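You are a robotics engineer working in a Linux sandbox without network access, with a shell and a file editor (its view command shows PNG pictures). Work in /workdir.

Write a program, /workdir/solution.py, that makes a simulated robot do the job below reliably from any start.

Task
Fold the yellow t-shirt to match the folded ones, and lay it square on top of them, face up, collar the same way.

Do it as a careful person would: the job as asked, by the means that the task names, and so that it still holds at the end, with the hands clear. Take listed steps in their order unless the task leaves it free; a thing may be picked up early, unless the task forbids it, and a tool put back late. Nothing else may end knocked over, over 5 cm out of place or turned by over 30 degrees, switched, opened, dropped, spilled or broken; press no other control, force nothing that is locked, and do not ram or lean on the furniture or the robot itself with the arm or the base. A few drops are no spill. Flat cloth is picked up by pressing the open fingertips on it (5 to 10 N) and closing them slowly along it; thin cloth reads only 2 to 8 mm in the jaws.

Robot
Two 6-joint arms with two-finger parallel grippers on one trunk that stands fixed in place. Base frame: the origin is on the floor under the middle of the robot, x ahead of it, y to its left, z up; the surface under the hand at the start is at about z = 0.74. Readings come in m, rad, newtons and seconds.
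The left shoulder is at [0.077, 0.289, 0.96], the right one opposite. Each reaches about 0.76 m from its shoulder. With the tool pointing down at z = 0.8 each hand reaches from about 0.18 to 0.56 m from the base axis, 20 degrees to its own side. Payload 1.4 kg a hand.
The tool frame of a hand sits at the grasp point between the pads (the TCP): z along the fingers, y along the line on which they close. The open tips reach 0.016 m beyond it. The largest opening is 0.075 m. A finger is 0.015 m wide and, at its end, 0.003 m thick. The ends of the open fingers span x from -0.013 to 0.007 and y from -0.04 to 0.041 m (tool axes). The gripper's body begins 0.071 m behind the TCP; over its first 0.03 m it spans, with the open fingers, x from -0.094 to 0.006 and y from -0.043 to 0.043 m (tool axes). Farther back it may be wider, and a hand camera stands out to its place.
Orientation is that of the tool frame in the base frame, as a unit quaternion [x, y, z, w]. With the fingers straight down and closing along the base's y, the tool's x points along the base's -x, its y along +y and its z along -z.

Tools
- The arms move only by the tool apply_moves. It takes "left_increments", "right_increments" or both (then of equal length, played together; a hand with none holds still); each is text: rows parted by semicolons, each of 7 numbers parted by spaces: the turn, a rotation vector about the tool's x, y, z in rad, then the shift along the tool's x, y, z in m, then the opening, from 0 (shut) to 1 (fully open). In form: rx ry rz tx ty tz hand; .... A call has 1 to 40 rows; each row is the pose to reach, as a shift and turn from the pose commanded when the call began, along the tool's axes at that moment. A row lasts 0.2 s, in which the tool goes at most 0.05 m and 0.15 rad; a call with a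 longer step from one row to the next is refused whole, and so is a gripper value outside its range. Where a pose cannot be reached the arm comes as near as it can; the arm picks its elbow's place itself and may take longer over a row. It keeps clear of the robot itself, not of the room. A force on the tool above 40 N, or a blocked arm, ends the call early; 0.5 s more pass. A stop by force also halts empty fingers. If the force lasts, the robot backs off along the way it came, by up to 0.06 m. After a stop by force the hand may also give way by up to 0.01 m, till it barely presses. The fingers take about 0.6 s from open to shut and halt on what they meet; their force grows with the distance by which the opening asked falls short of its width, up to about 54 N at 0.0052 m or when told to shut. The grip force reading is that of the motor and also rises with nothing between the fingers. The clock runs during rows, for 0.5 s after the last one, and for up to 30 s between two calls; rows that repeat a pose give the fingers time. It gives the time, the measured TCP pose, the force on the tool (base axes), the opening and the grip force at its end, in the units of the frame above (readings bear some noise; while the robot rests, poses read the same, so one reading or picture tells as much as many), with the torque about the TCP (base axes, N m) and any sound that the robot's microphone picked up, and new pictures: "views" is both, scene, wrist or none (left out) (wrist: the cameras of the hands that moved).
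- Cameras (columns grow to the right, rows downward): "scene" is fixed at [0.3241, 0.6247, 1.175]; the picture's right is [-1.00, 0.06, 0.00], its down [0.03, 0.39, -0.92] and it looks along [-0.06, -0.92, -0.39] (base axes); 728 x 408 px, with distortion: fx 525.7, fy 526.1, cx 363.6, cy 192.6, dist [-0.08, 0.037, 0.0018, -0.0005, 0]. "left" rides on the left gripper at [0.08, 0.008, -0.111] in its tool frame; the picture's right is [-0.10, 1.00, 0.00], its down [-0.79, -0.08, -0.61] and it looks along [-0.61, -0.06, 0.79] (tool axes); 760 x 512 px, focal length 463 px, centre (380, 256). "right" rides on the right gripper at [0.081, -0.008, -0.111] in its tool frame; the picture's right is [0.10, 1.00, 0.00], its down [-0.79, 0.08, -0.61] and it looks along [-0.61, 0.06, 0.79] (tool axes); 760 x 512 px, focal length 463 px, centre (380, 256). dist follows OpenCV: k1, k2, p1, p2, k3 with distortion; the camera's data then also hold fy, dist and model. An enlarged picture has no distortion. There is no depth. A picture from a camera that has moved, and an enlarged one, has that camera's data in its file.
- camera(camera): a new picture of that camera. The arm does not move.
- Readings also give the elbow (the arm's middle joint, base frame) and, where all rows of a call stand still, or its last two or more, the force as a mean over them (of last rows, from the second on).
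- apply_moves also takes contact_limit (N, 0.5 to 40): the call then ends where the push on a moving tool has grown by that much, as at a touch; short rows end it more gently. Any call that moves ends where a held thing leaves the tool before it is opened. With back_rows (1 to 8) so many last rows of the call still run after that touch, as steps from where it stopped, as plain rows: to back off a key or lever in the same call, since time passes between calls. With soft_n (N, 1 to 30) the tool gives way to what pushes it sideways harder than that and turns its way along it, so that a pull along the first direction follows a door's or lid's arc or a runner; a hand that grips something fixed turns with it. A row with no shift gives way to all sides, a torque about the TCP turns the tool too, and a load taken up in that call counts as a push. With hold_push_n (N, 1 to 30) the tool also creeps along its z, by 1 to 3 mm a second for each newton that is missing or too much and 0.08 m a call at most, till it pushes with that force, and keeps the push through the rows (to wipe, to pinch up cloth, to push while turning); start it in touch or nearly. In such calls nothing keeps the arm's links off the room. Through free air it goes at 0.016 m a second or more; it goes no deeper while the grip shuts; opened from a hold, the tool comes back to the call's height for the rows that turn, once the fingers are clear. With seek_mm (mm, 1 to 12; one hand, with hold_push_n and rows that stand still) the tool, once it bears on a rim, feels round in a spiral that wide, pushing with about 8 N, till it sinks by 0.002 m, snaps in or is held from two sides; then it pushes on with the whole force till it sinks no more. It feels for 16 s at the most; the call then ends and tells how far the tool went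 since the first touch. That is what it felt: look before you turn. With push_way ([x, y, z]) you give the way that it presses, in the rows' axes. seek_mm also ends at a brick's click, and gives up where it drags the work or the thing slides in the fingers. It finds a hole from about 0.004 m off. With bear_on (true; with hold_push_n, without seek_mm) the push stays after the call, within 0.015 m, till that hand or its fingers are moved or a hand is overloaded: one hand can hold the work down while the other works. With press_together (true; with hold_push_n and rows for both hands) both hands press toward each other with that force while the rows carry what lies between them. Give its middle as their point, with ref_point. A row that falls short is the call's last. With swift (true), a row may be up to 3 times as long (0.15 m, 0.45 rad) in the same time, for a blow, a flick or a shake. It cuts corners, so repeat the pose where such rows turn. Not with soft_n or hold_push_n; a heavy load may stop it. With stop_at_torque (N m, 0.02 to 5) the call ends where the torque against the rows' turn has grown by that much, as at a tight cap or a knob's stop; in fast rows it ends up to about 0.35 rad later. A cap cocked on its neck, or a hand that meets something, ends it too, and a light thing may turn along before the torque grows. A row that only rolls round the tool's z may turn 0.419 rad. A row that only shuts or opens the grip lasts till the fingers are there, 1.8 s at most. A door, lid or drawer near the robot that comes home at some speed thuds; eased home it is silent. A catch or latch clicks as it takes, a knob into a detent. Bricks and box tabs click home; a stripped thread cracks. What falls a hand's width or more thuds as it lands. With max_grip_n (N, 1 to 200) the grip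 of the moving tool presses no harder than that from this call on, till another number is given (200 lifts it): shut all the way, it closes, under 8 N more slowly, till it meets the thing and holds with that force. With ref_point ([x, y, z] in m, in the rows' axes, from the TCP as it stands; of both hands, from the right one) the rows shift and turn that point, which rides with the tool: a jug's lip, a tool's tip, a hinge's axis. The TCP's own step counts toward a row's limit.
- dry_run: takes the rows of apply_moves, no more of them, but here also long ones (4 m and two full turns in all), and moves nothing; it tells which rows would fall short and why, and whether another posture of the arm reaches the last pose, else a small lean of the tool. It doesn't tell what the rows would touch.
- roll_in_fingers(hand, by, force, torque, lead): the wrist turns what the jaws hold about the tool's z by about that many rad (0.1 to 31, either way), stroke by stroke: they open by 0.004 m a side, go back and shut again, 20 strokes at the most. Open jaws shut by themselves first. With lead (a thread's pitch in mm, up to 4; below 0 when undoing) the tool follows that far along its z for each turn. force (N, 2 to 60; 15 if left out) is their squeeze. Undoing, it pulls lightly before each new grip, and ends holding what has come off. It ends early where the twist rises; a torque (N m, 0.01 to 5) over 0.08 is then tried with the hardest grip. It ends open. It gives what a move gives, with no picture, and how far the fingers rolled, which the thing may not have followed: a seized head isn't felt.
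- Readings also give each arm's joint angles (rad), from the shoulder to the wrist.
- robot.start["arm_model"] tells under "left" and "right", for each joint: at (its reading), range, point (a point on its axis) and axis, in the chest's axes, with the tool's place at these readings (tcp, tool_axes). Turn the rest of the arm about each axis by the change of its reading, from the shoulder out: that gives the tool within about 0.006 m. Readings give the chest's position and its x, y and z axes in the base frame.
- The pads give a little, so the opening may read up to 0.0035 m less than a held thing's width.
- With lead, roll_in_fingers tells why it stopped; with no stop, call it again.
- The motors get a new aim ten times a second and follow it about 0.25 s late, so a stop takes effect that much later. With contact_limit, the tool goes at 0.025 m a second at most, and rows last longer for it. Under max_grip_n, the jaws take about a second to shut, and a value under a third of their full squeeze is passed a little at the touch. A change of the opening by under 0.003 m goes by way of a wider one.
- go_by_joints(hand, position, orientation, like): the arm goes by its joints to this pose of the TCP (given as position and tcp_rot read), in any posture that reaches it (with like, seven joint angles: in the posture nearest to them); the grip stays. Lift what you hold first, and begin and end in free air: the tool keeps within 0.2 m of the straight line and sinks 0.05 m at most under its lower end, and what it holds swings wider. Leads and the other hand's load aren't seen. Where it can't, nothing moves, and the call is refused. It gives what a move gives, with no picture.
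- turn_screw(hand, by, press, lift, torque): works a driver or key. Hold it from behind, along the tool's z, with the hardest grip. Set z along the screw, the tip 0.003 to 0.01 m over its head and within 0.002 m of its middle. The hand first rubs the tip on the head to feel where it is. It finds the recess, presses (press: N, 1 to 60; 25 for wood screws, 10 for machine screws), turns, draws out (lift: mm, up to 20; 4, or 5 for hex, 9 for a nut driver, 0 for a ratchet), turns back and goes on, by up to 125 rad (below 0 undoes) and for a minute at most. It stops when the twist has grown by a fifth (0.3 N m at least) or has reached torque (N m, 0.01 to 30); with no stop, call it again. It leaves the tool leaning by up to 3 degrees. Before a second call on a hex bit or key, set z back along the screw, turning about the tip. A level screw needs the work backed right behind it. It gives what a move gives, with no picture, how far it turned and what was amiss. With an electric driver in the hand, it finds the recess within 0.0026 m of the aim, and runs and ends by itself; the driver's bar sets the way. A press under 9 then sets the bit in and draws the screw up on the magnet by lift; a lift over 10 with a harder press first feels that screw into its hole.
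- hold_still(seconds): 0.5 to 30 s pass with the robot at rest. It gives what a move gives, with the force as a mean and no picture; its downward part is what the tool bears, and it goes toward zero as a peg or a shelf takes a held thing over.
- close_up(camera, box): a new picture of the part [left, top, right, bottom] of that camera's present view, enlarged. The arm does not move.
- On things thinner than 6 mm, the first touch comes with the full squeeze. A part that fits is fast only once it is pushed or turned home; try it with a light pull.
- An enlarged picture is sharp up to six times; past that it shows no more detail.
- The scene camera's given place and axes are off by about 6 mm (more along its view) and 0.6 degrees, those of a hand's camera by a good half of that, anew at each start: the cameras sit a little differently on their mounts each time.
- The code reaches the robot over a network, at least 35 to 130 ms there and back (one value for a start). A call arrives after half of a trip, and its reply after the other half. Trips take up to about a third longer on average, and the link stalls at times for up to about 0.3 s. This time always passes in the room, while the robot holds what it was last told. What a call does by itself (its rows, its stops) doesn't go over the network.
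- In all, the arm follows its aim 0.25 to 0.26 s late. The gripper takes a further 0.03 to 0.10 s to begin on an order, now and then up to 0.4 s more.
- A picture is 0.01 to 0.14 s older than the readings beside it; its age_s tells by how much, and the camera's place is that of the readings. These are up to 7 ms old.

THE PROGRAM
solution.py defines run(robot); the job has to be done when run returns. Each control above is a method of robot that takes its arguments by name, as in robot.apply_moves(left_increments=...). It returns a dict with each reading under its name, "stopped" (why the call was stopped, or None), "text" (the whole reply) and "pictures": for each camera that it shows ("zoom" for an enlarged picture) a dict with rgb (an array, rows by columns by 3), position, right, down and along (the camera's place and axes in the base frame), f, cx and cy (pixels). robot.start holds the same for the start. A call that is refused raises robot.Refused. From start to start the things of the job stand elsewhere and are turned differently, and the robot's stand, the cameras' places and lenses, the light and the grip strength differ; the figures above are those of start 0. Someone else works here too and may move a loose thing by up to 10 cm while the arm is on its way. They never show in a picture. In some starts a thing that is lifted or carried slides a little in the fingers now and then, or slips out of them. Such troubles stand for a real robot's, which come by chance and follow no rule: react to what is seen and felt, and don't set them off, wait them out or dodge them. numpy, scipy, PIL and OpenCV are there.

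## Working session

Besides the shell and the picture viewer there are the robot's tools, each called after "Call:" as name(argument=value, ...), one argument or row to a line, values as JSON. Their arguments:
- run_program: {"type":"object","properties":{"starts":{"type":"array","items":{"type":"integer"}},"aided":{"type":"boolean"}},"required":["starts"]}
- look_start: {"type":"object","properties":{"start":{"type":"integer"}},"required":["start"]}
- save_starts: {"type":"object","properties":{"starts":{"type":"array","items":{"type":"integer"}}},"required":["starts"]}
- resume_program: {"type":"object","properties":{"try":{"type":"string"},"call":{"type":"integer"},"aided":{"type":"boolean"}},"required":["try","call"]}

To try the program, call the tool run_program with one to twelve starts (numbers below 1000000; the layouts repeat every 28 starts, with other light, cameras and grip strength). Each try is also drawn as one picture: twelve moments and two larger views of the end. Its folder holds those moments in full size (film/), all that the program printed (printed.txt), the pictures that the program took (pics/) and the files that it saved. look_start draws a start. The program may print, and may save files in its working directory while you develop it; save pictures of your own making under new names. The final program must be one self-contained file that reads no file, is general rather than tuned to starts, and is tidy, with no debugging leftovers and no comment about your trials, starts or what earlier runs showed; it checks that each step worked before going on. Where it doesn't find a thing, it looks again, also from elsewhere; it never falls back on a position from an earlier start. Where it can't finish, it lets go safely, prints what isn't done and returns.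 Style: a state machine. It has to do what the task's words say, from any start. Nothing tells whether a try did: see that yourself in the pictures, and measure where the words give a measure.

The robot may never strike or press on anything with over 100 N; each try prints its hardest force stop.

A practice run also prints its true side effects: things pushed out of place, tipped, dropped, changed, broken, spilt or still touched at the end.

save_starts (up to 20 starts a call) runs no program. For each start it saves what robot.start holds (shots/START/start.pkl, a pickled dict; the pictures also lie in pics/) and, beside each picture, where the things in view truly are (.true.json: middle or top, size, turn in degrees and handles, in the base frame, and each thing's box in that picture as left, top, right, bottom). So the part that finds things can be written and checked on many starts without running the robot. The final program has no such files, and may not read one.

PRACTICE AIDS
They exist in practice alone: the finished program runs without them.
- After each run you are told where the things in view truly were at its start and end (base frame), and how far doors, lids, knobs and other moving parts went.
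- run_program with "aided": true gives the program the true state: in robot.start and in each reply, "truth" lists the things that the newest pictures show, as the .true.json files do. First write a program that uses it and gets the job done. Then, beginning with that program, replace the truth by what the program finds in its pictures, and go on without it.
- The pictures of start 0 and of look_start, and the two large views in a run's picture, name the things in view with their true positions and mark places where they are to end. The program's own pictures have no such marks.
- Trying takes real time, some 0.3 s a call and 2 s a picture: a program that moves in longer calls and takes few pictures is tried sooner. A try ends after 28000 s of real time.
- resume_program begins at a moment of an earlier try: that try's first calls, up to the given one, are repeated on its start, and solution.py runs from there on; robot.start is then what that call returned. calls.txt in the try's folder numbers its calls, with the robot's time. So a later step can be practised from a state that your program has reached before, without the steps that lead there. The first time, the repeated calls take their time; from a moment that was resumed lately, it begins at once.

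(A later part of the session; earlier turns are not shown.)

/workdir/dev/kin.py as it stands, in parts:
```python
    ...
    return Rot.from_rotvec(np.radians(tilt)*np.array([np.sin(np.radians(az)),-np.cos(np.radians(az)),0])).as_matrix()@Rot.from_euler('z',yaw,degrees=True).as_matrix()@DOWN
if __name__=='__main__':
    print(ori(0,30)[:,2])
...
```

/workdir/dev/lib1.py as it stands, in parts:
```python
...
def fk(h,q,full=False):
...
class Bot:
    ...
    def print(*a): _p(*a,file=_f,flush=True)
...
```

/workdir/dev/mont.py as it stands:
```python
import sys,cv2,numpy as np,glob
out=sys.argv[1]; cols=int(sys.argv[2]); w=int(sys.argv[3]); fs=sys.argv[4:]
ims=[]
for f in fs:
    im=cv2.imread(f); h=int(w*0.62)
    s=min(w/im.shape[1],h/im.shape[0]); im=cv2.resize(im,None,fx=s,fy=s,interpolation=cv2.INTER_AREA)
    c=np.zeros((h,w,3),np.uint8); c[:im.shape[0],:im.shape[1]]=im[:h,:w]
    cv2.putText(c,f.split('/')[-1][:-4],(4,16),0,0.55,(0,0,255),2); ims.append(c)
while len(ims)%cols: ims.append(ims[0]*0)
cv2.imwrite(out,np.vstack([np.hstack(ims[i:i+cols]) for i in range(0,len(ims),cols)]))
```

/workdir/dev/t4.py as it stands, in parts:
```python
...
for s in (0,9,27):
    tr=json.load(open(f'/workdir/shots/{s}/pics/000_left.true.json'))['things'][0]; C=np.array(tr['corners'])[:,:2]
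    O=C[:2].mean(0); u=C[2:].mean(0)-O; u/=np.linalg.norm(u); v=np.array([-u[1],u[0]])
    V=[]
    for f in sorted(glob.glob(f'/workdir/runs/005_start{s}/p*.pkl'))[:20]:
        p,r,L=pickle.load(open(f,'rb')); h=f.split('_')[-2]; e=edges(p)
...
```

View /workdir/dev/m.png

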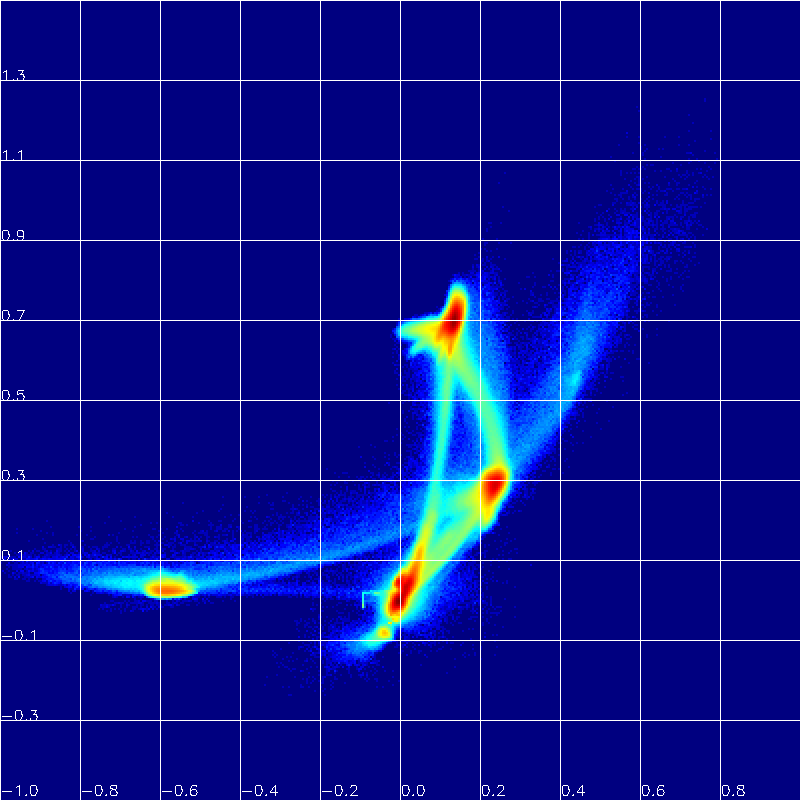

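```bash
cd /workdir/dev; python3 mont.py m.png 5 380 ../runs/005_start9/pics/0{0,1,2,3,4}*_{left,right}.png 2>/dev/null; ls ../runs/005_start9/pics/*.png | wc -l; ls ../runs/005_start9/*.pkl; cat e2.py | head -40
cat > /tmp/a.py <<'E'
exec(open('/workdir/dev/lib1.py').read())
import glob
for f in sorted(glob.glob('/workdir/runs/005_start9/p*.pkl'))[:8]:
    p,r,L=pickle.load(open(f,'rb')); h=f.split('_')[-2]
    q=np.array(L[h+'_joint angles'])[[0,1,3,4,5,6]]; P,R=fk(h,q); Rr=Rot.from_quat(L[h+'_tcp_rot']).as_matrix()
    Rc=np.array([p['right'],p['down'],p['along']]).T
    print(h,(P-L[h+'_position'])*1000,np.degrees(Rot.from_matrix(R@Rr.T).as_rotvec()),Rr.T@(np.array(p['position'])-L[h+'_position']),(Rr.T@Rc).T.ravel(),list(r.keys()),list(p.keys()))
E
python3 /tmp/a.py
```

```text
29
../runs/005_start9/log.pkl
../runs/005_start9/p01_left_.pkl
../runs/005_start9/p02_right_.pkl
../runs/005_start9/p03_left_.pkl
../runs/005_start9/p04_right_.pkl
../runs/005_start9/p05_left_.pkl
../runs/005_start9/p06_right_.pkl
../runs/005_start9/p07_left_.pkl
../runs/005_start9/p08_right_.pkl
../runs/005_start9/p09_left_.pkl
../runs/005_start9/p10_right_.pkl
../runs/005_start9/p11_left_.pkl
../runs/005_start9/p12_right_.pkl
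../runs/005_start9/p13_left_.pkl
../runs/005_start9/p14_right_.pkl
../runs/005_start9/p15_left_.pkl
../runs/005_start9/p16_right_.pkl
../runs/005_start9/p17_left_.pkl
../runs/005_start9/p18_right_.pkl
../runs/005_start9/p19_left_.pkl
../runs/005_start9/p20_right_.pkl
../runs/005_start9/p21_left_.pkl
../runs/005_start9/p22_right_.pkl
../runs/005_start9/p23_left_.pkl
../runs/005_start9/p24_right_.pkl
../runs/005_start9/p25_left_.pkl
../runs/005_start9/p26_right_.pkl
def run(robot):
    b=Bot(robot)
    T=robot.start['truth']; T=T['things'] if isinstance(T,dict) else T
    sh=[t for t in T if 'yellow' in t['name']][0]; C=np.array(sh['corners']); y0=C[:2,1].mean()
    for h in BASE: print(h,ik(h,*b.pose(h))[0]-b.q(h))
    V=[((0.30,0.11,1.0),0,0),((0.24,0.11,0.95),0,0),((0.24,0.18,0.95),-25,0),((0.24,0.11,0.87),0,0),((0.36,0.11,0.87),0,0),((0.45,0.15,0.87),-20,20),((0.55,0.15,0.85),-20,35),((0.33,0.26,0.93),-70,0),((0.30,0.13,0.93),25,0),((0.35,0.13,1.1),-20,30)]
    for p,yaw,tilt in V:
        b.go('view',left=((p[0],p[1]+y0,p[2]),ori(yaw,tilt),1),right=((p[0],y0-p[1],p[2]),ori(-yaw,tilt),1),hold=1)
        b.pic('left'); b.pic('right')
    pl=np.array([0.28,C[0,1]+0.065,0]); pr=np.array([0.32,C[1,1]-0.06,0])
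    b.go('over',left=[(pl+[0,0,0.95],ori(),0.3),(pl+[0,0,0.79],ori(),0.3)],right=[(pr+[0,0,0.95],ori(),0.3),(pr+[0,0,0.79],ori(),0.3)],hold=2)
    for z in (0.77,0.76,0.75,0.74,0.73,0.72,0.73,0.745,0.76,0.79):
        b.go('z%.3f'%z,left=(pl+[0,0,z],None,None),right=(pr+[0,0,z],None,None),hold=2,step=0.01)
        if z in (0.76,0.72): b.pic('left'); b.pic('right')
    for d in ([0.01,0,0],[0.02,0,0],[0.01,0,0],[0,0,0],[0,0.01,0],[0,0.02,0],[0,0.01,0],[0,0,0]):
        b.go('d',left=(pl+[0,0,0.79]+d,None,None),right=(pr+[0,0,0.79]+d,None,None),hold=2,step=0.01)
left [ 0.3287 -0.0642  0.1055] [-0.0253 -0.0618  0.1139] [ 0.0807  0.0077 -0.1103] [-0.0955  0.9955 -0.0001 -0.7872 -0.0756 -0.6121 -0.6091 -0.0583  0.7909] ['stopped', 'text', 'taken', 'truth'] ['position', 'right', 'down', 'along', 'f', 'cx', 'cy', 'age_s', 'rgb']
right [ 0.0351  0.1848 -0.565 ] [-0.0301  0.0592 -0.057 ] [ 0.081  -0.0078 -0.1115] [ 0.0965  0.9953  0.0011 -0.7896  0.0771 -0.6088 -0.6061  0.0578  0.7933] ['stopped', 'text', 'taken', 'truth'] ['position', 'right', 'down', 'along', 'f', 'cx', 'cy', 'age_s', 'rgb']
left [0.3143 0.0146 0.1128] [-0.0182 -0.1186  0.1127] [ 0.0806  0.0073 -0.1104] [-0.0955  0.9954  0.0008 -0.7866 -0.075  -0.6129 -0.6102 -0.0592  0.7901] ['stopped', 'text', 'taken', 'truth'] ['position', 'right', 'down', 'along', 'f', 'cx', 'cy', 'age_s', 'rgb']
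right [-0.2513  0.1924  0.0874] [ 0.0072 -0.0286  0.1644] [ 0.0804 -0.0072 -0.1106] [ 0.0981  0.9951 -0.0025 -0.7854  0.0759 -0.6143 -0.6111  0.0623  0.7891] ['stopped', 'text', 'taken', 'truth'] ['position', 'right', 'down', 'along', 'f', 'cx', 'cy', 'age_s', 'rgb']
left [-0.0459  0.086   0.1129] [-0.0541 -0.0251 -0.046 ] [ 0.0806  0.008  -0.1107] [-0.099   0.9951  0.0002 -0.7871 -0.0782 -0.6119 -0.6088 -0.0607  0.791 ] ['stopped', 'text', 'taken', 'truth'] ['position', 'right', 'down', 'along', 'f', 'cx', 'cy', 'age_s', 'rgb']
right [0.3047 0.1019 0.1782] [-0.0267 -0.0377  0.0355] [ 0.0803 -0.0082 -0.1109] [ 0.1017  0.9948 -0.0005 -0.7876  0.0802 -0.6111 -0.6078  0.0624  0.7917] ['stopped', 'text', 'taken', 'truth'] ['position', 'right', 'down', 'along', 'f', 'cx', 'cy', 'age_s', 'rgb']
left [ 0.2517 -0.2017  0.0518] [ 0.0366 -0.0298  0.001 ] [ 0.0804  0.0075 -0.1105] [-0.0953  0.9954  0.0001 -0.7873 -0.0754 -0.612  -0.6092 -0.0584  0.7908] ['stopped', 'text', 'taken', 'truth'] ['position', 'right', 'down', 'along', 'f', 'cx', 'cy', 'age_s', 'rgb']
right [0.2006 0.1796 0.2246] [-0.0618  0.0204  0.0032] [ 0.0803 -0.0071 -0.1111] [ 0.0953  0.9954 -0.0006 -0.7879  0.0751 -0.6113 -0.6085  0.0587  0.7914] ['stopped', 'text', 'taken', 'truth'] ['position', 'right', 'down', 'along', 'f', 'cx', 'cy', 'age_s', 'rgb']
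```

```bash
cd /workdir/dev; cat > t5.py <<'E'
from geo import *
import glob,sys
from scipy.optimize import least_squares
exec(open('lib1.py').read())
def classes(rgb):
    im=cv2.GaussianBlur(rgb.astype(np.float32),(3,3),0)+2
    a=np.log(im[...,0]/im[...,1]); b=np.log(im[...,1]/im[...,2])
    g=(np.abs(a)<0.15)&(np.abs(b)<0.15)&(im.max(-1)<130); g[:256]=0
    a-=np.median(a[g]); b-=np.median(b[g])
    return a,b,im
def edges(p):
    a,b,im=classes(p['rgb'])
    y=((b>0.52)&(a<0.28)).astype(np.uint8)
    y=cv2.morphologyEx(y,cv2.MORPH_OPEN,np.ones((3,3))); y=cv2.morphologyEx(y,cv2.MORPH_CLOSE,np.ones((7,7)))
    grey=cv2.dilate(cv2.morphologyEx(((np.abs(a)<0.12)&(np.abs(b)<0.16)).astype(np.uint8),cv2.MORPH_OPEN,np.ones((3,3))),np.ones((9,9)))
    cs=[c[:,0] for c in cv2.findContours(y,cv2.RETR_EXTERNAL,cv2.CHAIN_APPROX_NONE)[0] if cv2.contourArea(c)>300]
    c=np.vstack(cs); h,w=y.shape
    c=c[(c[:,0]>2)&(c[:,0]<w-3)&(c[:,1]>2)&(c[:,1]<h-3)]; c=c[grey[c[:,1],c[:,0]]==0]
    return c[::6]+0.5
def poly(t):
    h=np.r_[[[0,0.1665]],t[:10].reshape(5,2)]
    return np.r_[h,[[t[10],0.022],[t[10],-0.022]],h[::-1]*[1,-1]]
def dist(P,Q):
    A=Q;B=np.roll(Q,-1,0);d=B-A
    t=np.clip(((P[:,None]-A)*d).sum(-1)/(d*d).sum(-1),0,1); r=P[:,None]-A-t[...,None]*d
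    D=np.linalg.norm(r,axis=-1); k=D.argmin(1); i=np.arange(len(P))
    return D[i,k]*np.sign(r[i,k,0]*d[k,1]-r[i,k,1]*d[k,0])
if __name__=='__main__':
  import matplotlib; 
  t0=np.array([0.27,0.1665,0.25,0.21,0.342,0.26,0.395,0.167,0.443,0.05,0.431]); OUT={}
  im=np.full((1100,1200,3),255,np.uint8)
  for s,col in ((0,(255,0,0)),(9,(0,160,0)),(27,(0,0,255))):
    tr=json.load(open(f'/workdir/shots/{s}/pics/000_left.true.json'))['things'][0]; C=np.array(tr['corners'])[:,:2]
    O=C[:2].mean(0); u=C[2:].mean(0)-O; u/=np.linalg.norm(u); v=np.array([-u[1],u[0]])
    V=[]
    for f in sorted(glob.glob(f'/workdir/runs/005_start{s}/p*.pkl'))[:20]:
        p,r,L=pickle.load(open(f,'rb')); h=f.split('_')[-2]; e=edges(p)
        Rc=np.array([p['right'],p['down'],p['along']]).T
        ray=np.c_[(e-[p['cx'],p['cy']])/p['f'],np.ones(len(e))]@Rc.T
        V.append((h,np.array(L[h+'_position']),np.array(p['position']),ray,np.array(L[h+'_joint angles'])[[0,1,3,4,5,6]],Rot.from_quat(L[h+'_tcp_rot']).as_matrix()))
    def pts(x,view):
        h,tcp,c,ray,q,_=view; R=Rot.from_rotvec(x[:3]).as_matrix(); c=tcp+R@(c-tcp)+x[3:6]; d=ray@R.T
        k=(0.743-c[2])/d[:,2]; P=(c+d*k[:,None])[:,:2]-O
        return np.c_[P@u,P@v],k
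    def res(x,view,t):
        P,k=pts(x,view); return dist(P,poly(t))/k*463
    t=t0.copy(); X=[np.zeros(6) for _ in V]
    for it,fs in enumerate((20,3,1.5,1.5,1.5)):
        for i,w in enumerate(V):
            X[i]=least_squares(lambda x:np.r_[res(x,w,t),x[3:]/0.004*2],X[i],loss='soft_l1',f_scale=fs,x_scale=0.01).x
        if it: t=least_squares(lambda t:np.concatenate([res(x,w,t) for x,w in zip(X,V)]),t,loss='soft_l1',f_scale=fs,x_scale=0.01).x
    print(s,t.round(4)); OUT[s]=(V,X,O,u,v)
    for x,w in zip(X,V):
        for P in pts(x,w)[0]: cv2.circle(im,(int(600-P[1]*2000),int(1000-P[0]*2000)),1,col,-1)
  cv2.polylines(im,[np.array([(int(600-P[1]*2000),int(1000-P[0]*2000)) for P in poly(t)])],True,(0,0,0),1)
  cv2.imwrite('m.png',im); pickle.dump(OUT,open('/tmp/cal.pkl','wb'))
E
sed -i 's/  import matplotlib; //' t5.py; time python3 t5.py
```

```text
0 [0.2642 0.1668 0.2482 0.2042 0.3412 0.2626 0.3952 0.1679 0.442  0.0497 0.4314]
9 [13648.6118   -65.5692     0.2178     0.1838     0.3418     0.2648     0.3938     0.1695     0.4422     0.0514     0.4309]
27 [0.263  0.1667 0.2487 0.2042 0.3407 0.2626 0.3912 0.1745 0.4429 0.051  0.4319]
real	0m30.569s
user	0m43.218s
sys	0m0.520s
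```

View /workdir/dev/m.png

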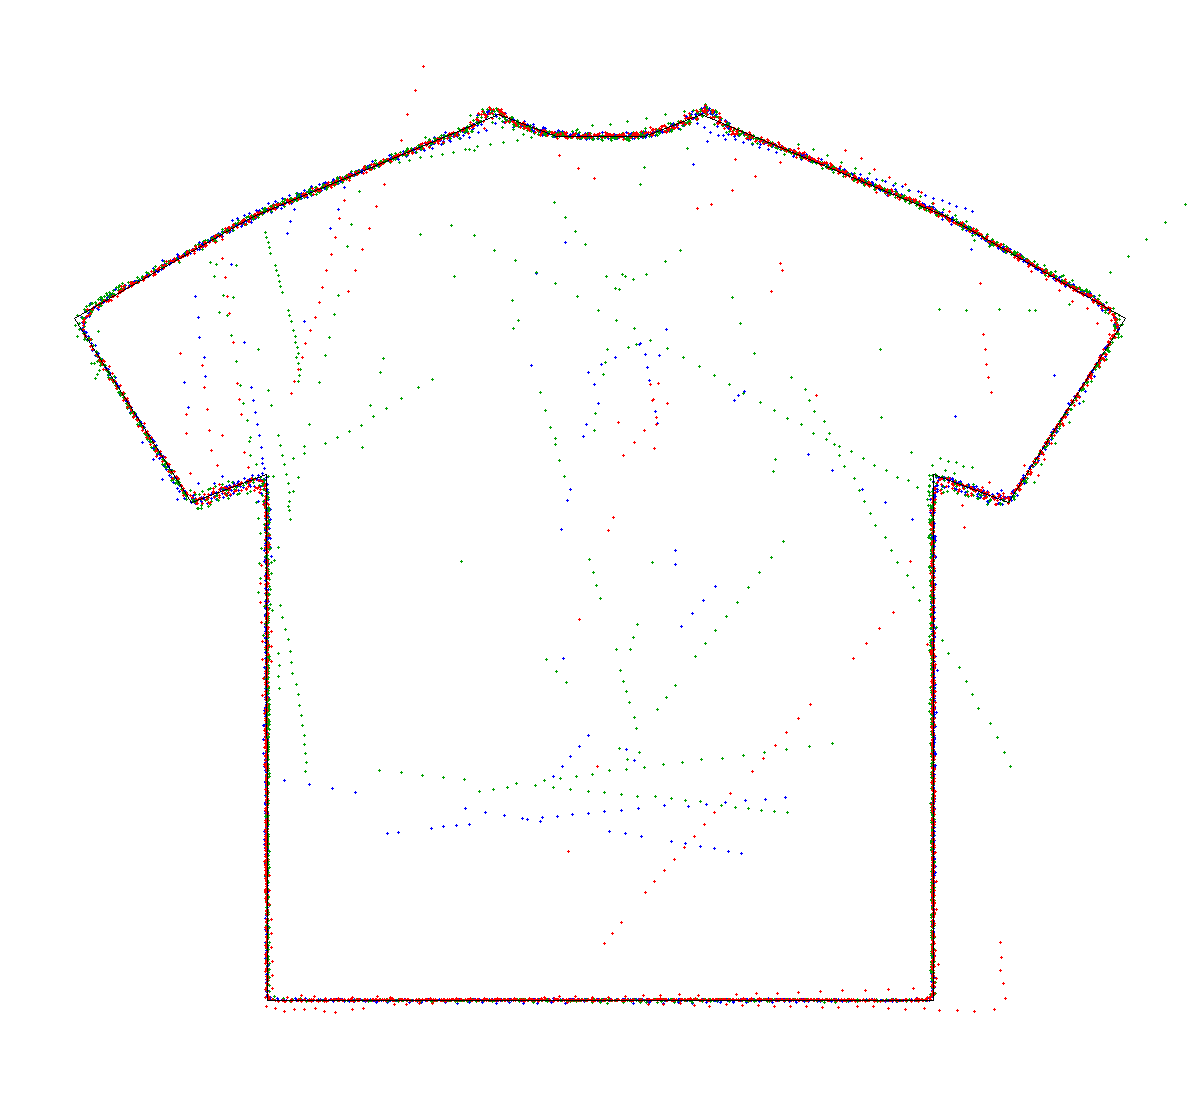

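```bash
cd /workdir/dev; cat > t6.py <<'E'
from t5 import *
HALF=np.array([(0,0.1665),(0.263,0.1665),(0.2485,0.2042),(0.341,0.2626),(0.395,0.168),(0.436,0.066),(0.445,0.052),(0.4325,0.024)])
Q=np.r_[HALF,HALF[::-1]*[1,-1]]
D=pickle.load(open('/tmp/cal.pkl','rb'))
def grav(h,q):
    p,R,J,P=fk(h,q,True); A=J[3:].T
    M=[((P[1]+P[2])/2,1.0,1),(P[2],0.5,1),((P[2]+P[3])/2,0.7,2),(P[3],0.35,2),(P[4],0.35,3),(p+R@[-0.04,0,-0.1],0.7,5)]
    return np.array([sum(np.cross(c-P[j],[0,0,-9.8*m])@A[j] for c,m,k in M if k>=j) for j in range(6)])
for s,(V,X,O,u,v) in D.items():
  for h in ('left','right'):
    rows=[]
    for w,x in zip(V,X):
        if w[0]!=h: continue
        def res(x):
            _,tcp,c,ray,q,_=w; R=Rot.from_rotvec(x[:3]).as_matrix(); c=tcp+R@(c-tcp)+x[3:6]; d=ray@R.T
            k=(0.743-c[2])/d[:,2]; P=(c+d*k[:,None])[:,:2]-O
            return dist(np.c_[P@u,P@v],Q)/k*463
        r=least_squares(lambda x:np.r_[res(x),x[3:]/0.01],x,loss='cauchy',f_scale=1.5,x_scale=0.01)
        n=len(r.fun); I=r.jac.T@r.jac/ (n/12)/1.0; C=np.linalg.inv(I+np.eye(6)*1)
        p,R,J,P=fk(h,w[4],True); J=np.r_[J[3:],J[:3]]
        cam=w[2]-w[1]; S=np.array([np.cross(e,-cam) for e in R.T]).T
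        Jc=np.block([[R,np.zeros((3,3))],[S,R]])
        rows.append((r.x,C,J,Jc,grav(h,w[4]),w[4]))
        print(s,h[0],np.degrees(r.x[:3]).round(1),(r.x[3:]*1000).round(0),'sd',np.degrees(np.sqrt(np.diag(C))[:3]).round(1),(np.sqrt(np.diag(C))[3:]*1000).round(0),'dq',np.degrees(np.linalg.solve(J,r.x)).round(1),'g',rows[-1][4].round(1))
    D[s]=D[s]; pickle.dump(rows,open(f'/tmp/rows_{s}_{h}.pkl','wb'))
E
python3 t6.py
```

```text
0 l [ 0.3 -1.4 -0. ] [ 9. -1.  0.] sd [0.3 0.3 0.3] [3. 2. 1.] dq [-0.1  0.9 -1.5 -0.4  1.1 -0.2] g [ 0.   6.8  4.3  0.   0.  -0. ]
0 l [ 0.8 -1.9  0.2] [ 1. -4.  1.] sd [0.4 0.3 0.2] [1. 2. 2.] dq [ 1.4  0.  -0.6 -0.2  1.9  1.6] g [ 0.   5.6  4.2 -0.1  0.   0. ]
0 l [ 0.7 -2.2  0. ] [-0. -4. -0.] sd [0.4 0.2 0.2] [1. 1. 3.] dq [ 1.8 -0.9  0.6 -1.1  1.9  1.8] g [ 0.   4.5  4.2 -0.   0.   0. ]
0 l [ 0.9 -1.9  0.3] [ 1. -5.  3.] sd [0.5 0.3 0.2] [0. 2. 3.] dq [ 1.5 -0.3 -0.8  0.3  2.   1.8] g [ 0.   5.7  4.  -0.   0.  -0. ]
0 l [ 1.  -1.5  0.2] [ 2. -5.  3.] sd [0.2 0.4 0.3] [2. 1. 2.] dq [ 1.1  0.1 -1.   0.2  1.6  1.3] g [ 0.   8.4  4.2  0.   0.  -0. ]
0 l [ 0.9 -1.1  0.3] [-1. -4.  4.] sd [0.2 0.5 0.4] [1. 1. 2.] dq [ 1.1 -0.7  0.2 -0.2  1.6  0.9] g [ 0.   8.5  4.4  0.4 -0.  -0. ]
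0 l [ 8.7 13.6  9.5] [ 22. -46.  38.] sd [2.1 4.3 2.9] [30.  4. 16.] dq [  7.   14.8 -40.9  41.9  12.2  11.6] g [ 0.   9.5  4.7  0.7 -0.   0. ]
0 l [ 0.9 -1.7  0.1] [ 3. -1.  2.] sd [0.2 0.6 0.2] [3. 1. 2.] dq [ 0.8 -0.5  0.1 -0.9  1.5  0.8] g [ 0.   5.5  4.2 -0.  -0.  -0. ]
0 l [ 0.7 -0.9  0.3] [ 5. -4.  6.] sd [0.3 1.  0.3] [3. 3. 9.] dq [ 0.6  0.7 -2.5  1.4  1.1  0.9] g [ 0.   6.1  4.3 -0.   0.  -0. ]
0 l [ 0.4 -1.   1.2] [ 4. -5.  3.] sd [0.8 0.7 0.9] [9. 8. 4.] dq [ 0.9  1.3 -2.   0.4  1.8  1.4] g [ 0.   5.3  4.5  0.6 -0.  -0. ]
0 r [-0.3  0.8 -0.3] [6. 1. 1.] sd [0.3 0.3 0.3] [3. 2. 1.] dq [-0.5  2.1 -2.6  1.3 -0.1 -0.2] g [ 0.   6.1  4.3 -0.   0.  -0. ]
0 r [-0.7  0.2 -0.7] [-0. -0.  1.] sd [0.4 0.3 0.2] [1. 2. 2.] dq [ 0.2  0.4 -0.7  0.9  0.4  0.9] g [ 0.   4.7  4.2 -0.1  0.   0. ]
0 r [-0.4 -0.  -0.5] [-2.  1.  0.] sd [0.4 0.2 0.2] [1. 1. 3.] dq [ 0.4 -0.1  0.1  0.2  0.3  0.9] g [ 0.   3.7  4.2 -0.   0.  -0. ]
0 r [-0.9  0.  -0.8] [-0.  0.  3.] sd [0.3 0.3 0.2] [1. 1. 2.] dq [ 0.4  0.1 -0.8  1.3  0.8  1.2] g [ 0.   4.9  3.9 -0.   0.  -0. ]
0 r [-0.9  2.3 -1. ] [ 3.  4. 13.] sd [0.4 1.  0.4] [6. 2. 6.] dq [ 0.2  2.2 -5.9  6.2 -0.2  1.2] g [ 0.   7.7  4.1 -0.   0.  -0. ]
0 r [-0.3  0.9 -0.1] [-1. -1.  1.] sd [0.2 0.4 0.4] [1. 1. 2.] dq [-0.1  0.4 -1.1  1.7 -0.  -0. ] g [ 0.   8.   4.4  0.4 -0.   0. ]
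0 r [-0.6  1.5 -0.7] [-4.  2.  4.] sd [2.2 1.9 3.1] [17.  5. 18.] dq [ 0.5 -0.2 -1.3  3.   0.8  0.9] g [ 0.   9.1  4.6  0.7  0.  -0. ]
0 r [ 0.1  0.4 -0.3] [ 3. -0.  2.] sd [0.2 0.8 0.3] [5. 1. 2.] dq [-0.3  0.8 -1.3  0.9 -0.1  0.1] g [ 0.   5.1  4.2  0.  -0.   0. ]
0 r [-0.5  1.3 -0.9] [4. 2. 8.] sd [0.3 1.  0.3] [3. 2. 8.] dq [-0.1  1.9 -4.   3.5 -0.1  0.8] g [ 0.   5.5  4.2 -0.   0.  -0. ]
0 r [-0.1  1.2 -0.4] [ 8. -1. -2.] sd [0.7 0.6 0.8] [9. 7. 4.] dq [-1.2  2.5 -2.3  1.  -0.8 -0.5] g [ 0.   4.5  4.5  0.6 -0.  -0. ]
9 l [-6.1 -2.3 -0. ] [  3. -16.  -1.] sd [0.3 0.3 0.2] [3. 2. 2.] dq [ 0.1 -2.6  2.9 -5.5 -4.   0. ] g [ 0.   6.1  4.3 -0.   0.   0. ]
9 l [-6.3 -2.1  0.1] [ -6. -18.  -1.] sd [0.4 0.2 0.2] [1. 2. 2.] dq [ 1.4 -3.6  3.6 -5.5 -3.6  1.5] g [ 0.   4.9  4.2 -0.   0.   0. ]
9 l [-5.9 -2.9 -0. ] [ -5. -19.  -1.] sd [0.3 0.2 0.2] [1. 1. 2.] dq [ 1.9 -3.9  3.1 -4.7 -3.6  1.9] g [ 0.   3.9  4.3 -0.   0.   0. ]
9 l [-6.3 -2.3 -0. ] [ -6. -18.   0.] sd [0.6 0.2 0.2] [1. 2. 3.] dq [ 1.5 -3.7  3.8 -5.8 -3.5  1.5] g [ 0.   5.   3.9 -0.   0.  -0. ]
9 l [-5.9 -3.   0. ] [  1. -14.   0.] sd [0.2 0.3 0.2] [1. 1. 1.] dq [ 0.2 -3.4  4.6 -6.6 -3.8  0.3] g [ 0.   7.9  4.1  0.   0.  -0. ]
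9 l [-3.9 -3.2 -0.3] [ -3. -15.  11.] sd [0.3 0.5 0.4] [2. 2. 3.] dq [ 1.1 -3.9  4.  -4.4 -2.2  1.5] g [ 0.   8.2  4.4  0.4 -0.   0. ]
9 l [-3.  -4.1 -1.2] [-9. -6. 17.] sd [3.2 2.4 4. ] [22.  5. 23.] dq [ 0.2 -6.   7.7 -6.4 -2.   0.2] g [ 0.   9.2  4.6  0.6  0.  -0. ]
9 l [-5.4 -4.2 -0. ] [  2. -11.  -3.] sd [0.2 0.4 0.2] [2. 1. 1.] dq [-0.4 -3.9  4.1 -5.6 -4.2 -0.4] g [ 0.   5.2  4.2 -0.  -0.   0. ]
9 l [-5.7 -2.5  0.1] [  3. -16.   7.] sd [0.3 0.8 0.3] [3. 2. 6.] dq [ 0.2 -2.5  1.4 -3.7 -4.   0.3] g [ 0.   5.6  4.2 -0.   0.  -0. ]
9 l [-5.2 -2.3 -1.6] [ 11. -17.   6.] sd [1.8 1.8 1.8] [18. 17. 11.] dq [-0.2 -0.1 -0.  -4.4 -3.8 -0. ] g [ 0.   4.7  4.5  0.6 -0.  -0. ]
9 r [ 0.2 -0.7  0.8] [ 3. -2.  2.] sd [0.3 0.3 0.3] [3. 2. 2.] dq [-0.4 -0.1 -0.5 -0.1  0.3 -1.1] g [ 0.   6.6  4.3 -0.   0.  -0. ]
9 r [-0.3 -1.2  0.6] [-4. -0.  4.] sd [0.4 0.3 0.2] [1. 2. 2.] dq [ 1.  -1.3  0.4  0.2  1.   0.5] g [ 0.   5.3  4.2 -0.1  0.   0. ]
9 r [ 0.2 -1.4  0.8] [-4. -1.  3.] sd [0.4 0.2 0.2] [1. 1. 3.] dq [ 0.9 -2.   1.1 -0.4  0.7  0.1] g [ 0.   4.3  4.3 -0.   0.  -0. ]
9 r [-0.4 -1.2  0.5] [-3. -0.  5.] sd [0.4 0.3 0.2] [0. 2. 2.] dq [ 1.1 -1.6  0.5  0.4  1.1  0.5] g [ 0.   5.5  3.9 -0.   0.  -0. ]
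9 r [-46.3  29.7 -12.7] [152. 272.  21.] sd [1.  0.7 0.6] [2. 3. 6.] dq [  31.8  100.3 -155.7  104.4   25.2   44.1] g [ 0.   8.1  4.1 -0.   0.  -0. ]
9 r [-0.4 -1.   0.7] [-5. -1.  3.] sd [0.2 0.5 0.3] [1. 1. 2.] dq [ 0.4 -1.9  2.3 -1.3  0.6 -0.5] g [ 0.   8.4  4.4  0.3 -0.   0. ]
9 r [-1.8  0.2 -0.9] [-15.   1.  13.] sd [3.5 2.7 4.3] [22.  6. 26.] dq [ 1.4 -3.5  2.2  2.1  2.7  1. ] g [0.  9.4 4.7 0.7 0.  0. ]
9 r [ 0.4 -1.   0.7] [ 3. -4.  4.] sd [0.2 0.7 0.3] [4. 1. 1.] dq [-0.9 -0.8 -0.  -0.2 -0.1 -1.6] g [ 0.   5.4  4.2 -0.  -0.  -0. ]
9 r [-0.3 -0.5  0.5] [-0.  1.  7.] sd [0.2 1.  0.3] [3. 2. 7.] dq [ 0.5 -0.4 -1.1  1.3  0.5 -0.1] g [ 0.   5.9  4.2 -0.   0.  -0. ]
9 r [-0.1 -0.8  0.4] [ 1. -2. -1.] sd [0.8 0.9 1. ] [11.  8.  4.] dq [-0.2 -0.8  1.3 -1.3  0.1 -0.8] g [ 0.   5.1  4.5  0.6 -0.  -0. ]
27 l [ 0.4 -1.2 -2.4] [ 2. -4. -7.] sd [0.4 0.3 0.2] [1. 2. 2.] dq [ 0.8  0.5  0.7 -1.7  1.1 -1.6] g [ 0.   8.2  4.2  0.   0.  -0. ]
27 l [ 0.7 -1.1 -2.2] [ 3. -2. -7.] sd [0.3 0.2 0.2] [1. 2. 2.] dq [ 0.7  1.1 -0.  -1.1  1.3 -1.5] g [ 0.   7.3  4.3 -0.1  0.   0. ]
27 l [ 1.  -1.1 -2.1] [-0. -5. -4.] sd [0.9 0.2 0.3] [2. 3. 6.] dq [ 1.7  1.  -0.5 -0.5  1.5 -0.4] g [ 0.   6.   4.2 -0.1  0.   0. ]
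27 l [ 0.7 -1.3 -2.1] [ 3. -1. -6.] sd [0.4 0.2 0.2] [1. 2. 2.] dq [ 0.5  1.  -0.2 -1.1  1.4 -1.6] g [ 0.   7.3  4.1  0.   0.  -0. ]
27 l [ 0.5 -0.8 -2.3] [ 5. -3. -5.] sd [0.3 0.3 0.3] [3. 1. 2.] dq [ 0.3  1.5 -1.5 -0.3  0.8 -2. ] g [ 0.   9.5  4.3  0.   0.  -0. ]
27 l [ 1.1 -0.3 -2.1] [ 4. -3. -4.] sd [0.2 0.2 0.3] [2. 1. 1.] dq [ 0.5  1.6 -1.7  0.3  0.6 -1.8] g [ 0.   9.5  4.5  0.3 -0.  -0. ]
27 l [ 2.4  0.3 -0.6] [  3. -12.   1.] sd [1.8 1.2 3.1] [19.  8. 15.] dq [ 1.7  2.8 -5.7  4.3  2.2 -0.2] g [ 0.  10.3  4.8  0.6 -0.  -0. ]
27 l [ 1.   0.  -2.6] [-1.  1.  5.] sd [0.3 0.4 0.2] [2. 1. 3.] dq [ 0.6 -0.1 -0.8  1.5  0.8 -2. ] g [ 0.   6.5  4.2 -0.  -0.  -0. ]
27 l [ 0.6 -0.3 -2.2] [ 4. -3.  2.] sd [0.2 0.8 0.3] [1. 1. 6.] dq [ 0.3  1.5 -2.6  1.3  0.6 -1.9] g [ 0.   7.4  4.3 -0.   0.  -0. ]
27 l [ 1.  -0.5 -2. ] [10. -1. -5.] sd [0.6 0.6 0.7] [9. 8. 3.] dq [-0.7  1.3 -0.5 -1.1 -0.2 -2.9] g [ 0.   6.9  4.4  0.5 -0.1 -0. ]
27 r [-0.8 -1.1 -2.6] [ 5. -0. -5.] sd [0.3 0.2 0.2] [1. 2. 2.] dq [-0.1 -0.1  1.  -1.8  1.1  2.5] g [ 0.   5.2  4.3 -0.   0.   0. ]
27 r [-0.8 -1.1 -2.6] [ 4. -1. -5.] sd [0.4 0.2 0.2] [1. 2. 2.] dq [-0.2  0.1  0.9 -1.7  1.1  2.4] g [ 0.   3.4  4.2 -0.   0.   0. ]
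27 r [-0.9 -1.3 -2.4] [ 3.  1. -5.] sd [0.3 0.2 0.2] [1. 1. 2.] dq [ 0.6 -0.1  1.2 -2.2  1.1  3. ] g [ 0.   2.9  4.3 -0.  -0.   0. ]
27 r [-1.  -1.1 -2.7] [ 4.  1. -3.] sd [0.4 0.2 0.3] [1. 2. 2.] dq [ 0.3  0.5  0.1 -1.2  1.4  3. ] g [ 0.   3.8  3.9 -0.   0.   0. ]
27 r [-0.9 -0.4 -2.7] [ 8.  2. -1.] sd [0.2 0.5 0.2] [4. 2. 5.] dq [ 0.2  1.6 -2.   0.3  1.   2.8] g [ 0.  7.  4. -0.  0.  0.]
27 r [-0.2 -0.2 -2.7] [ 6.  3. -2.] sd [0.1 0.3 0.2] [2. 1. 2.] dq [ 0.5  1.2 -1.2 -0.4  1.2  3. ] g [0.  7.3 4.4 0.4 0.  0. ]
27 r [ 0.2  0.2 -3.1] [1. 6. 2.] sd [0.8 0.6 1.3] [5. 5. 5.] dq [ 1.1  0.  -0.6  0.3  2.1  3.7] g [0.  8.9 4.5 0.6 0.  0. ]
27 r [-1.  -0.8 -2. ] [3. 1. 0.] sd [0.3 0.5 0.3] [2. 1. 3.] dq [ 0.7  0.2 -0.1 -1.   1.   2.6] g [ 0.   5.   4.2  0.  -0.   0. ]
27 r [-0.8  0.2 -2.8] [6. 1. 4.] sd [0.2 0.9 0.3] [1. 2. 7.] dq [ 0.1  1.2 -2.2  1.3  0.8  2.9] g [ 0.   4.9  4.2 -0.   0.  -0. ]
27 r [ 0.8  0.4 -2.3] [12. -2. -0.] sd [0.5 0.6 0.6] [6. 7. 2.] dq [-1.1  2.5 -2.2 -0.2 -0.2  1.4] g [0.  3.8 4.5 0.6 0.  0. ]
```

```bash
cd /workdir/dev; cat > /tmp/a.py <<'E'
exec(open('/workdir/dev/lib1.py').read())
import glob
for f in sorted(glob.glob('/workdir/runs/007_start*/log.pkl'))[:4]+sorted(glob.glob('/workdir/runs/005_start*/log.pkl')):
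    L=pickle.load(open(f,'rb'))
    for hh in ('left','right'):
        E=[];Z=[]
        for tag,h,qc,q,p,R,F,T in L:
            if h!=hh: continue
            J=fk(h,q,True)[2]; qe=q-J.T@np.r_[F,T]/K
            E.append(qe-qc); 
            if tag not in('pinch','open'): Z.append(np.abs(qc-q))
        print(f[14:26],hh[0],'mean',np.mean(E,0),'sd',np.std(E,0),'lag',np.percentile(Z,70,axis=0))
E
python3 /tmp/a.py; grep -rh "TEXT" ../runs/*/out.txt ../runs/*/printed.txt | sort | uniq -c | sort -rn | cut -c1-300 | head -20
```

```text
007_start0/l l mean [ 0.0009 -0.0021 -0.0019 -0.0069  0.0058 -0.0013] sd [0.0068 0.0177 0.01   0.1153 0.0315 0.0192] lag [0.0088 0.0221 0.0192 0.0388 0.017  0.0282]
007_start0/l r mean [-0.0029 -0.0086 -0.0023 -0.0518 -0.0013 -0.0005] sd [0.0075 0.0218 0.014  0.1211 0.0313 0.0163] lag [0.0083 0.0258 0.0203 0.0237 0.0136 0.0241]
007_start112 l mean [-0.0004 -0.0041 -0.0026 -0.019   0.0064 -0.0002] sd [0.0048 0.0182 0.0088 0.1107 0.0283 0.0141] lag [0.0084 0.02   0.0178 0.0312 0.013  0.0232]
007_start112 r mean [-0.0007 -0.003   0.0009 -0.0117 -0.0088  0.0029] sd [0.0072 0.0293 0.0124 0.1551 0.0286 0.0188] lag [0.0088 0.0286 0.0225 0.0204 0.0131 0.0236]
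007_start140 l mean [-0.0013  0.001  -0.0074 -0.0146  0.0074 -0.0047] sd [0.0064 0.0156 0.0143 0.1061 0.0277 0.0166] lag [0.0097 0.0191 0.0167 0.0306 0.0152 0.0202]
007_start140 r mean [-0.0033 -0.0068  0.0018 -0.0293 -0.0069 -0.    ] sd [0.0079 0.0241 0.0147 0.1298 0.026  0.016 ] lag [0.0093 0.0241 0.0264 0.0205 0.0138 0.0219]
007_start168 l mean [ 0.0002 -0.0008  0.0003  0.0046  0.0053 -0.0035] sd [0.0059 0.0202 0.0092 0.1283 0.0298 0.0146] lag [0.0095 0.0223 0.0181 0.0336 0.0145 0.0226]
007_start168 r mean [-0.001  -0.0013 -0.0008 -0.0173 -0.0006  0.0039] sd [0.0069 0.0278 0.0121 0.1514 0.0267 0.0192] lag [0.0095 0.0248 0.0198 0.0226 0.0162 0.0271]
005_start0/l l mean [ 0.0002  0.0019  0.0041  0.0098  0.0022 -0.0024] sd [0.0032 0.0192 0.0105 0.1131 0.0245 0.0125] lag [0.0057 0.0229 0.0173 0.0213 0.0088 0.0189]
005_start0/l r mean [ 0.0012  0.0024  0.0033  0.024   0.005  -0.002 ] sd [0.003  0.019  0.0087 0.1018 0.019  0.0105] lag [0.0047 0.0212 0.0201 0.0212 0.0088 0.0129]
005_start27/ l mean [-0.0003 -0.0033  0.0059  0.0038 -0.0001  0.001 ] sd [0.0044 0.0258 0.0102 0.1436 0.0253 0.0149] lag [0.007  0.0246 0.0215 0.0195 0.0088 0.014 ]
005_start27/ r mean [0.0005 0.0038 0.0038 0.03   0.0018 0.001 ] sd [0.0043 0.0202 0.0105 0.109  0.0141 0.011 ] lag [0.0059 0.0251 0.0186 0.019  0.0118 0.0119]
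005_start9/l l mean [ 0.0037 -0.0294 -0.0274  0.0762  0.0093  0.0019] sd [0.0045 0.0384 0.0345 0.1575 0.019  0.0106] lag [0.0062 0.0579 0.0514 0.1539 0.0122 0.0174]
005_start9/l r mean [ 0.0035 -0.0293 -0.0232  0.0668  0.006  -0.0038] sd [0.0058 0.0363 0.0267 0.1362 0.0247 0.0121] lag [0.0114 0.0569 0.0407 0.1178 0.0108 0.016 ]
     13     TEXT stops so far: 1, the hardest at 43 N
      2     TEXT right hand out of reach, approached as far as the arm can: row 7 (row 7: the arm would meet the other arm; short by 0.004 m and 0.0 rad)
      1     TEXT the left forearm leant on something, up to 4 N
      1     TEXT stopped in row 4 (left hand): the force on the tool passed its limit at 43 N (the readings are from after the stop); the commanded pose is now the measured one
      1     TEXT right hand out of reach, approached as far as the arm can: row 8 (row 8: the arm would meet the other arm; short by 0.022 m and 0.035 rad)
      1     TEXT right hand out of reach, approached as far as the arm can: row 8 (row 8: the arm would meet the other arm; short by 0.021 m and 0.035 rad)
      1     TEXT right hand out of reach, approached as far as the arm can: row 7 (row 7: the arm would meet the robot's body; short by 0.013 m and 0.035 rad)
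      1     TEXT right hand out of reach, approached as far as the arm can: row 6 (row 6: joint 4 at its end (1 is at the shoulder); short by 0.008 m and 0.0 rad)
      1     TEXT right hand out of reach, approached as far as the arm can: row 1 (row 1: the arm would meet the other arm; short by 0.015 m and 0.0 rad)
      1     TEXT right hand out of reach, approached as far as the arm can: row 1 (row 1: the arm would meet the other arm; short by 0.011 m and 0.035 rad)
      1     TEXT right hand out of reach, approached as far as the arm can: row 1 (row 1: joint 4 at its end (1 is at the shoulder); short by 0.027 m and 0.0 rad)
      1     TEXT right hand out of reach, approached as far as the arm can: row 1 (row 1: joint 4 at its end (1 is at the shoulder); short by 0.009 m and 0.0 rad)
      1     TEXT left hand out of reach, approached as far as the arm can: row 9 (row 9: the arm would meet the other arm; short by 0.004 m and 0.0 rad)
      1     TEXT left hand out of reach, approached as far as the arm can: row 8 (row 8: joint 4 at its end (1 is at the shoulder); short by 0.019 m and 0.035 rad)
      1     TEXT left hand out of reach, approached as far as the arm can: row 8 (row 8: joint 4 at its end (1 is at the shoulder); short by 0.008 m and 0.017 rad)
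      1     TEXT left hand out of reach, approached as far as the arm can: row 14 (row 14: joint 4 at its end (1 is at the shoulder); short by 0.003 m and 0.052 rad)
      1     TEXT left hand out of reach, approached as far as the arm can: row 10 (row 10: the arm would meet the other arm; short by 0.011 m and 0.017 rad)
      1     TEXT left hand out of reach, approached as far as the arm can: row 1 (row 1: the arm would meet the other arm; short by 0.013 m and 0.017 rad)
      1     TEXT left hand out of reach, approached as far as the arm can: row 1 (row 1: joint 4 at its end (1 is at the shoulder); short by 0.021 m and 0.0 rad)
      1     TEXT left hand out of reach, approached as far as the arm can: row 1 (row 1: joint 4 at its end (1 is at the shoulder); short by 0.014 m and 0.105 rad)
```

```bash
cd /workdir/dev; cat > /tmp/a.py <<'E'
exec(open('/workdir/dev/lib1.py').read())
import glob
A=[];B=[]
for f in sorted(glob.glob('/workdir/runs/007_start*/log.pkl')):
    L=pickle.load(open(f,'rb'))
    for tag,h,qc,q,p,R,F,T in L:
        J=fk(h,q,True)[2]
        A.append(np.c_[J[:3].T@F,J[3:].T@T]); B.append(q-qc)
        if 'start0/' in f and h=='left': print(tag,np.array(F),np.array(T),np.linalg.solve(J.T,K*(q-qc)).round(2))
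A=np.array(A);B=np.array(B)
for j in range(6):
    c=np.linalg.lstsq(np.c_[A[:,j],np.ones(len(A))],B[:,j],rcond=None)[0]; print(j,1/c[:2],c[2],np.std(B[:,j]-np.c_[A[:,j],np.ones(len(A))]@c),np.std(B[:,j]))
E
python3 /tmp/a.py
```

```text
up [ 6.5 -2.2  0.6] [-0.06  0.14  0.09] [18.23 -8.73  6.02  1.97  5.2   0.49]
over [-1.1  2.2  2.7] [ 0.02  0.11 -0.09] [ 0.75  0.34  4.6   0.13  0.82 -0.11]
pinch [ 2.7 -0.5  9.9] [ 0.06  0.04 -0.05] [-2.02  1.54 10.37 -0.22 -0.07 -0.15]
lift [ 0.  -0.9  3. ] [0.   0.1  0.02] [ 5.72 -3.24  5.39  0.92  2.43  0.29]
open [ 1.61 -0.93  2.77] [-0.03  0.11  0.04] [ 3.99 -2.53  4.24  0.62  1.54  0.17]
away [-1.3  0.6 -3.7] [-0.04 -0.08  0.01] [-3.3  -0.69 -6.94 -0.29 -1.74  0.21]
look [ 5.  -0.8  1.2] [-0.04 -0.11  0.08] [10.63 -1.15  1.91  0.23  2.1   0.27]
up2 [-8.  -0.2 -1.1] [0.14 0.08 0.08] [-12.82  -0.91  -1.31   0.06  -2.89   1.49]
over [-0.7 -1.   3.1] [0.09 0.11 0.1 ] [-1.41 -1.45  5.44  0.74 -0.05  0.11]
pinch [ 0.5 -1.2 12.5] [0.1  0.11 0.09] [-0.49 -0.89 13.55  0.51  0.14  0.01]
lift2 [-10.5   0.   -4.8] [ 0.09 -0.05  0.13] [-34.25   1.32 -18.69  -2.09  -8.65   3.76]
lay2 [4.2 0.6 0.8] [ 0.    0.02 -0.11] [ 9.38  5.51  4.12 -0.3   2.38 -1.49]
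open [0.05 0.14 0.18] [-0.01 -0.05 -0.06] [ 7.88  5.84  3.21 -0.56  1.94 -1.18]
away [ 0.2  1.7 -1.7] [-0.09 -0.07 -0.09] [ 1.43  2.27 -9.3  -1.46 -0.47  0.1 ]
look [-4.4  0.1 -1.7] [-0.12 -0.1  -0.09] [-10.31   1.25  -6.23  -0.62  -2.54  -0.42]
up3 [-5.2  6.8 -1.1] [-0.01  0.09  0.08] [-8.33  7.92 -1.62 -1.82 -1.79  0.  ]
over [ 0.7 -0.1  1.4] [0.   0.13 0.07] [ 1.57 -2.11  4.69  0.37  0.6   0.21]
pinch [ 1.4 -2.  13.1] [-0.1  -0.08  0.02] [-1.98  1.72 12.61 -0.59 -0.34  0.03]
lift3 [-1.1  0.3 -3.6] [-0.13  0.07  0.06] [-0.44 -1.68 -4.46  0.17 -0.15  0.14]
carry3 [ 5.  -1.6 -0.6] [0.06 0.08 0.11] [ 7.37 -3.65  3.76  0.38  1.88  0.5 ]
open [ 0.21  0.15 -0.23] [-0.01 -0.03  0.03] [ 6.95 -4.33  3.24  0.55  1.75  0.5 ]
away [-0.2 -2.6 -2.8] [ 0.08 -0.06  0.1 ] [-0.62 -5.88 -7.23  1.54 -0.65  0.12]
look [-3.8 -3.  -3.1] [ 0.07 -0.09 -0.08] [-6.22 -2.19 -6.07  0.65 -1.42 -0.56]
0 [167.8314  -8.8762] 0.0014180770826574176 0.05467388116601702 0.05569600129736753
1 [133.1672   6.7972] -0.022908812449929324 0.12997541978288493 0.1309904453952559
2 [ 92.7379 -59.7775] 0.003969618980125229 0.055703157556009894 0.059486766721813945
3 [-411.8494   14.3731] 0.0063363380958958064 0.0744527225656444 0.07483927957217408
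4 [150.421    7.1879] -0.002739215358036506 0.022989973783626556 0.024508669171657466
5 [28.5581  4.7066] -0.0014822210547488885 0.06676253374906684 0.06957425270511042
```

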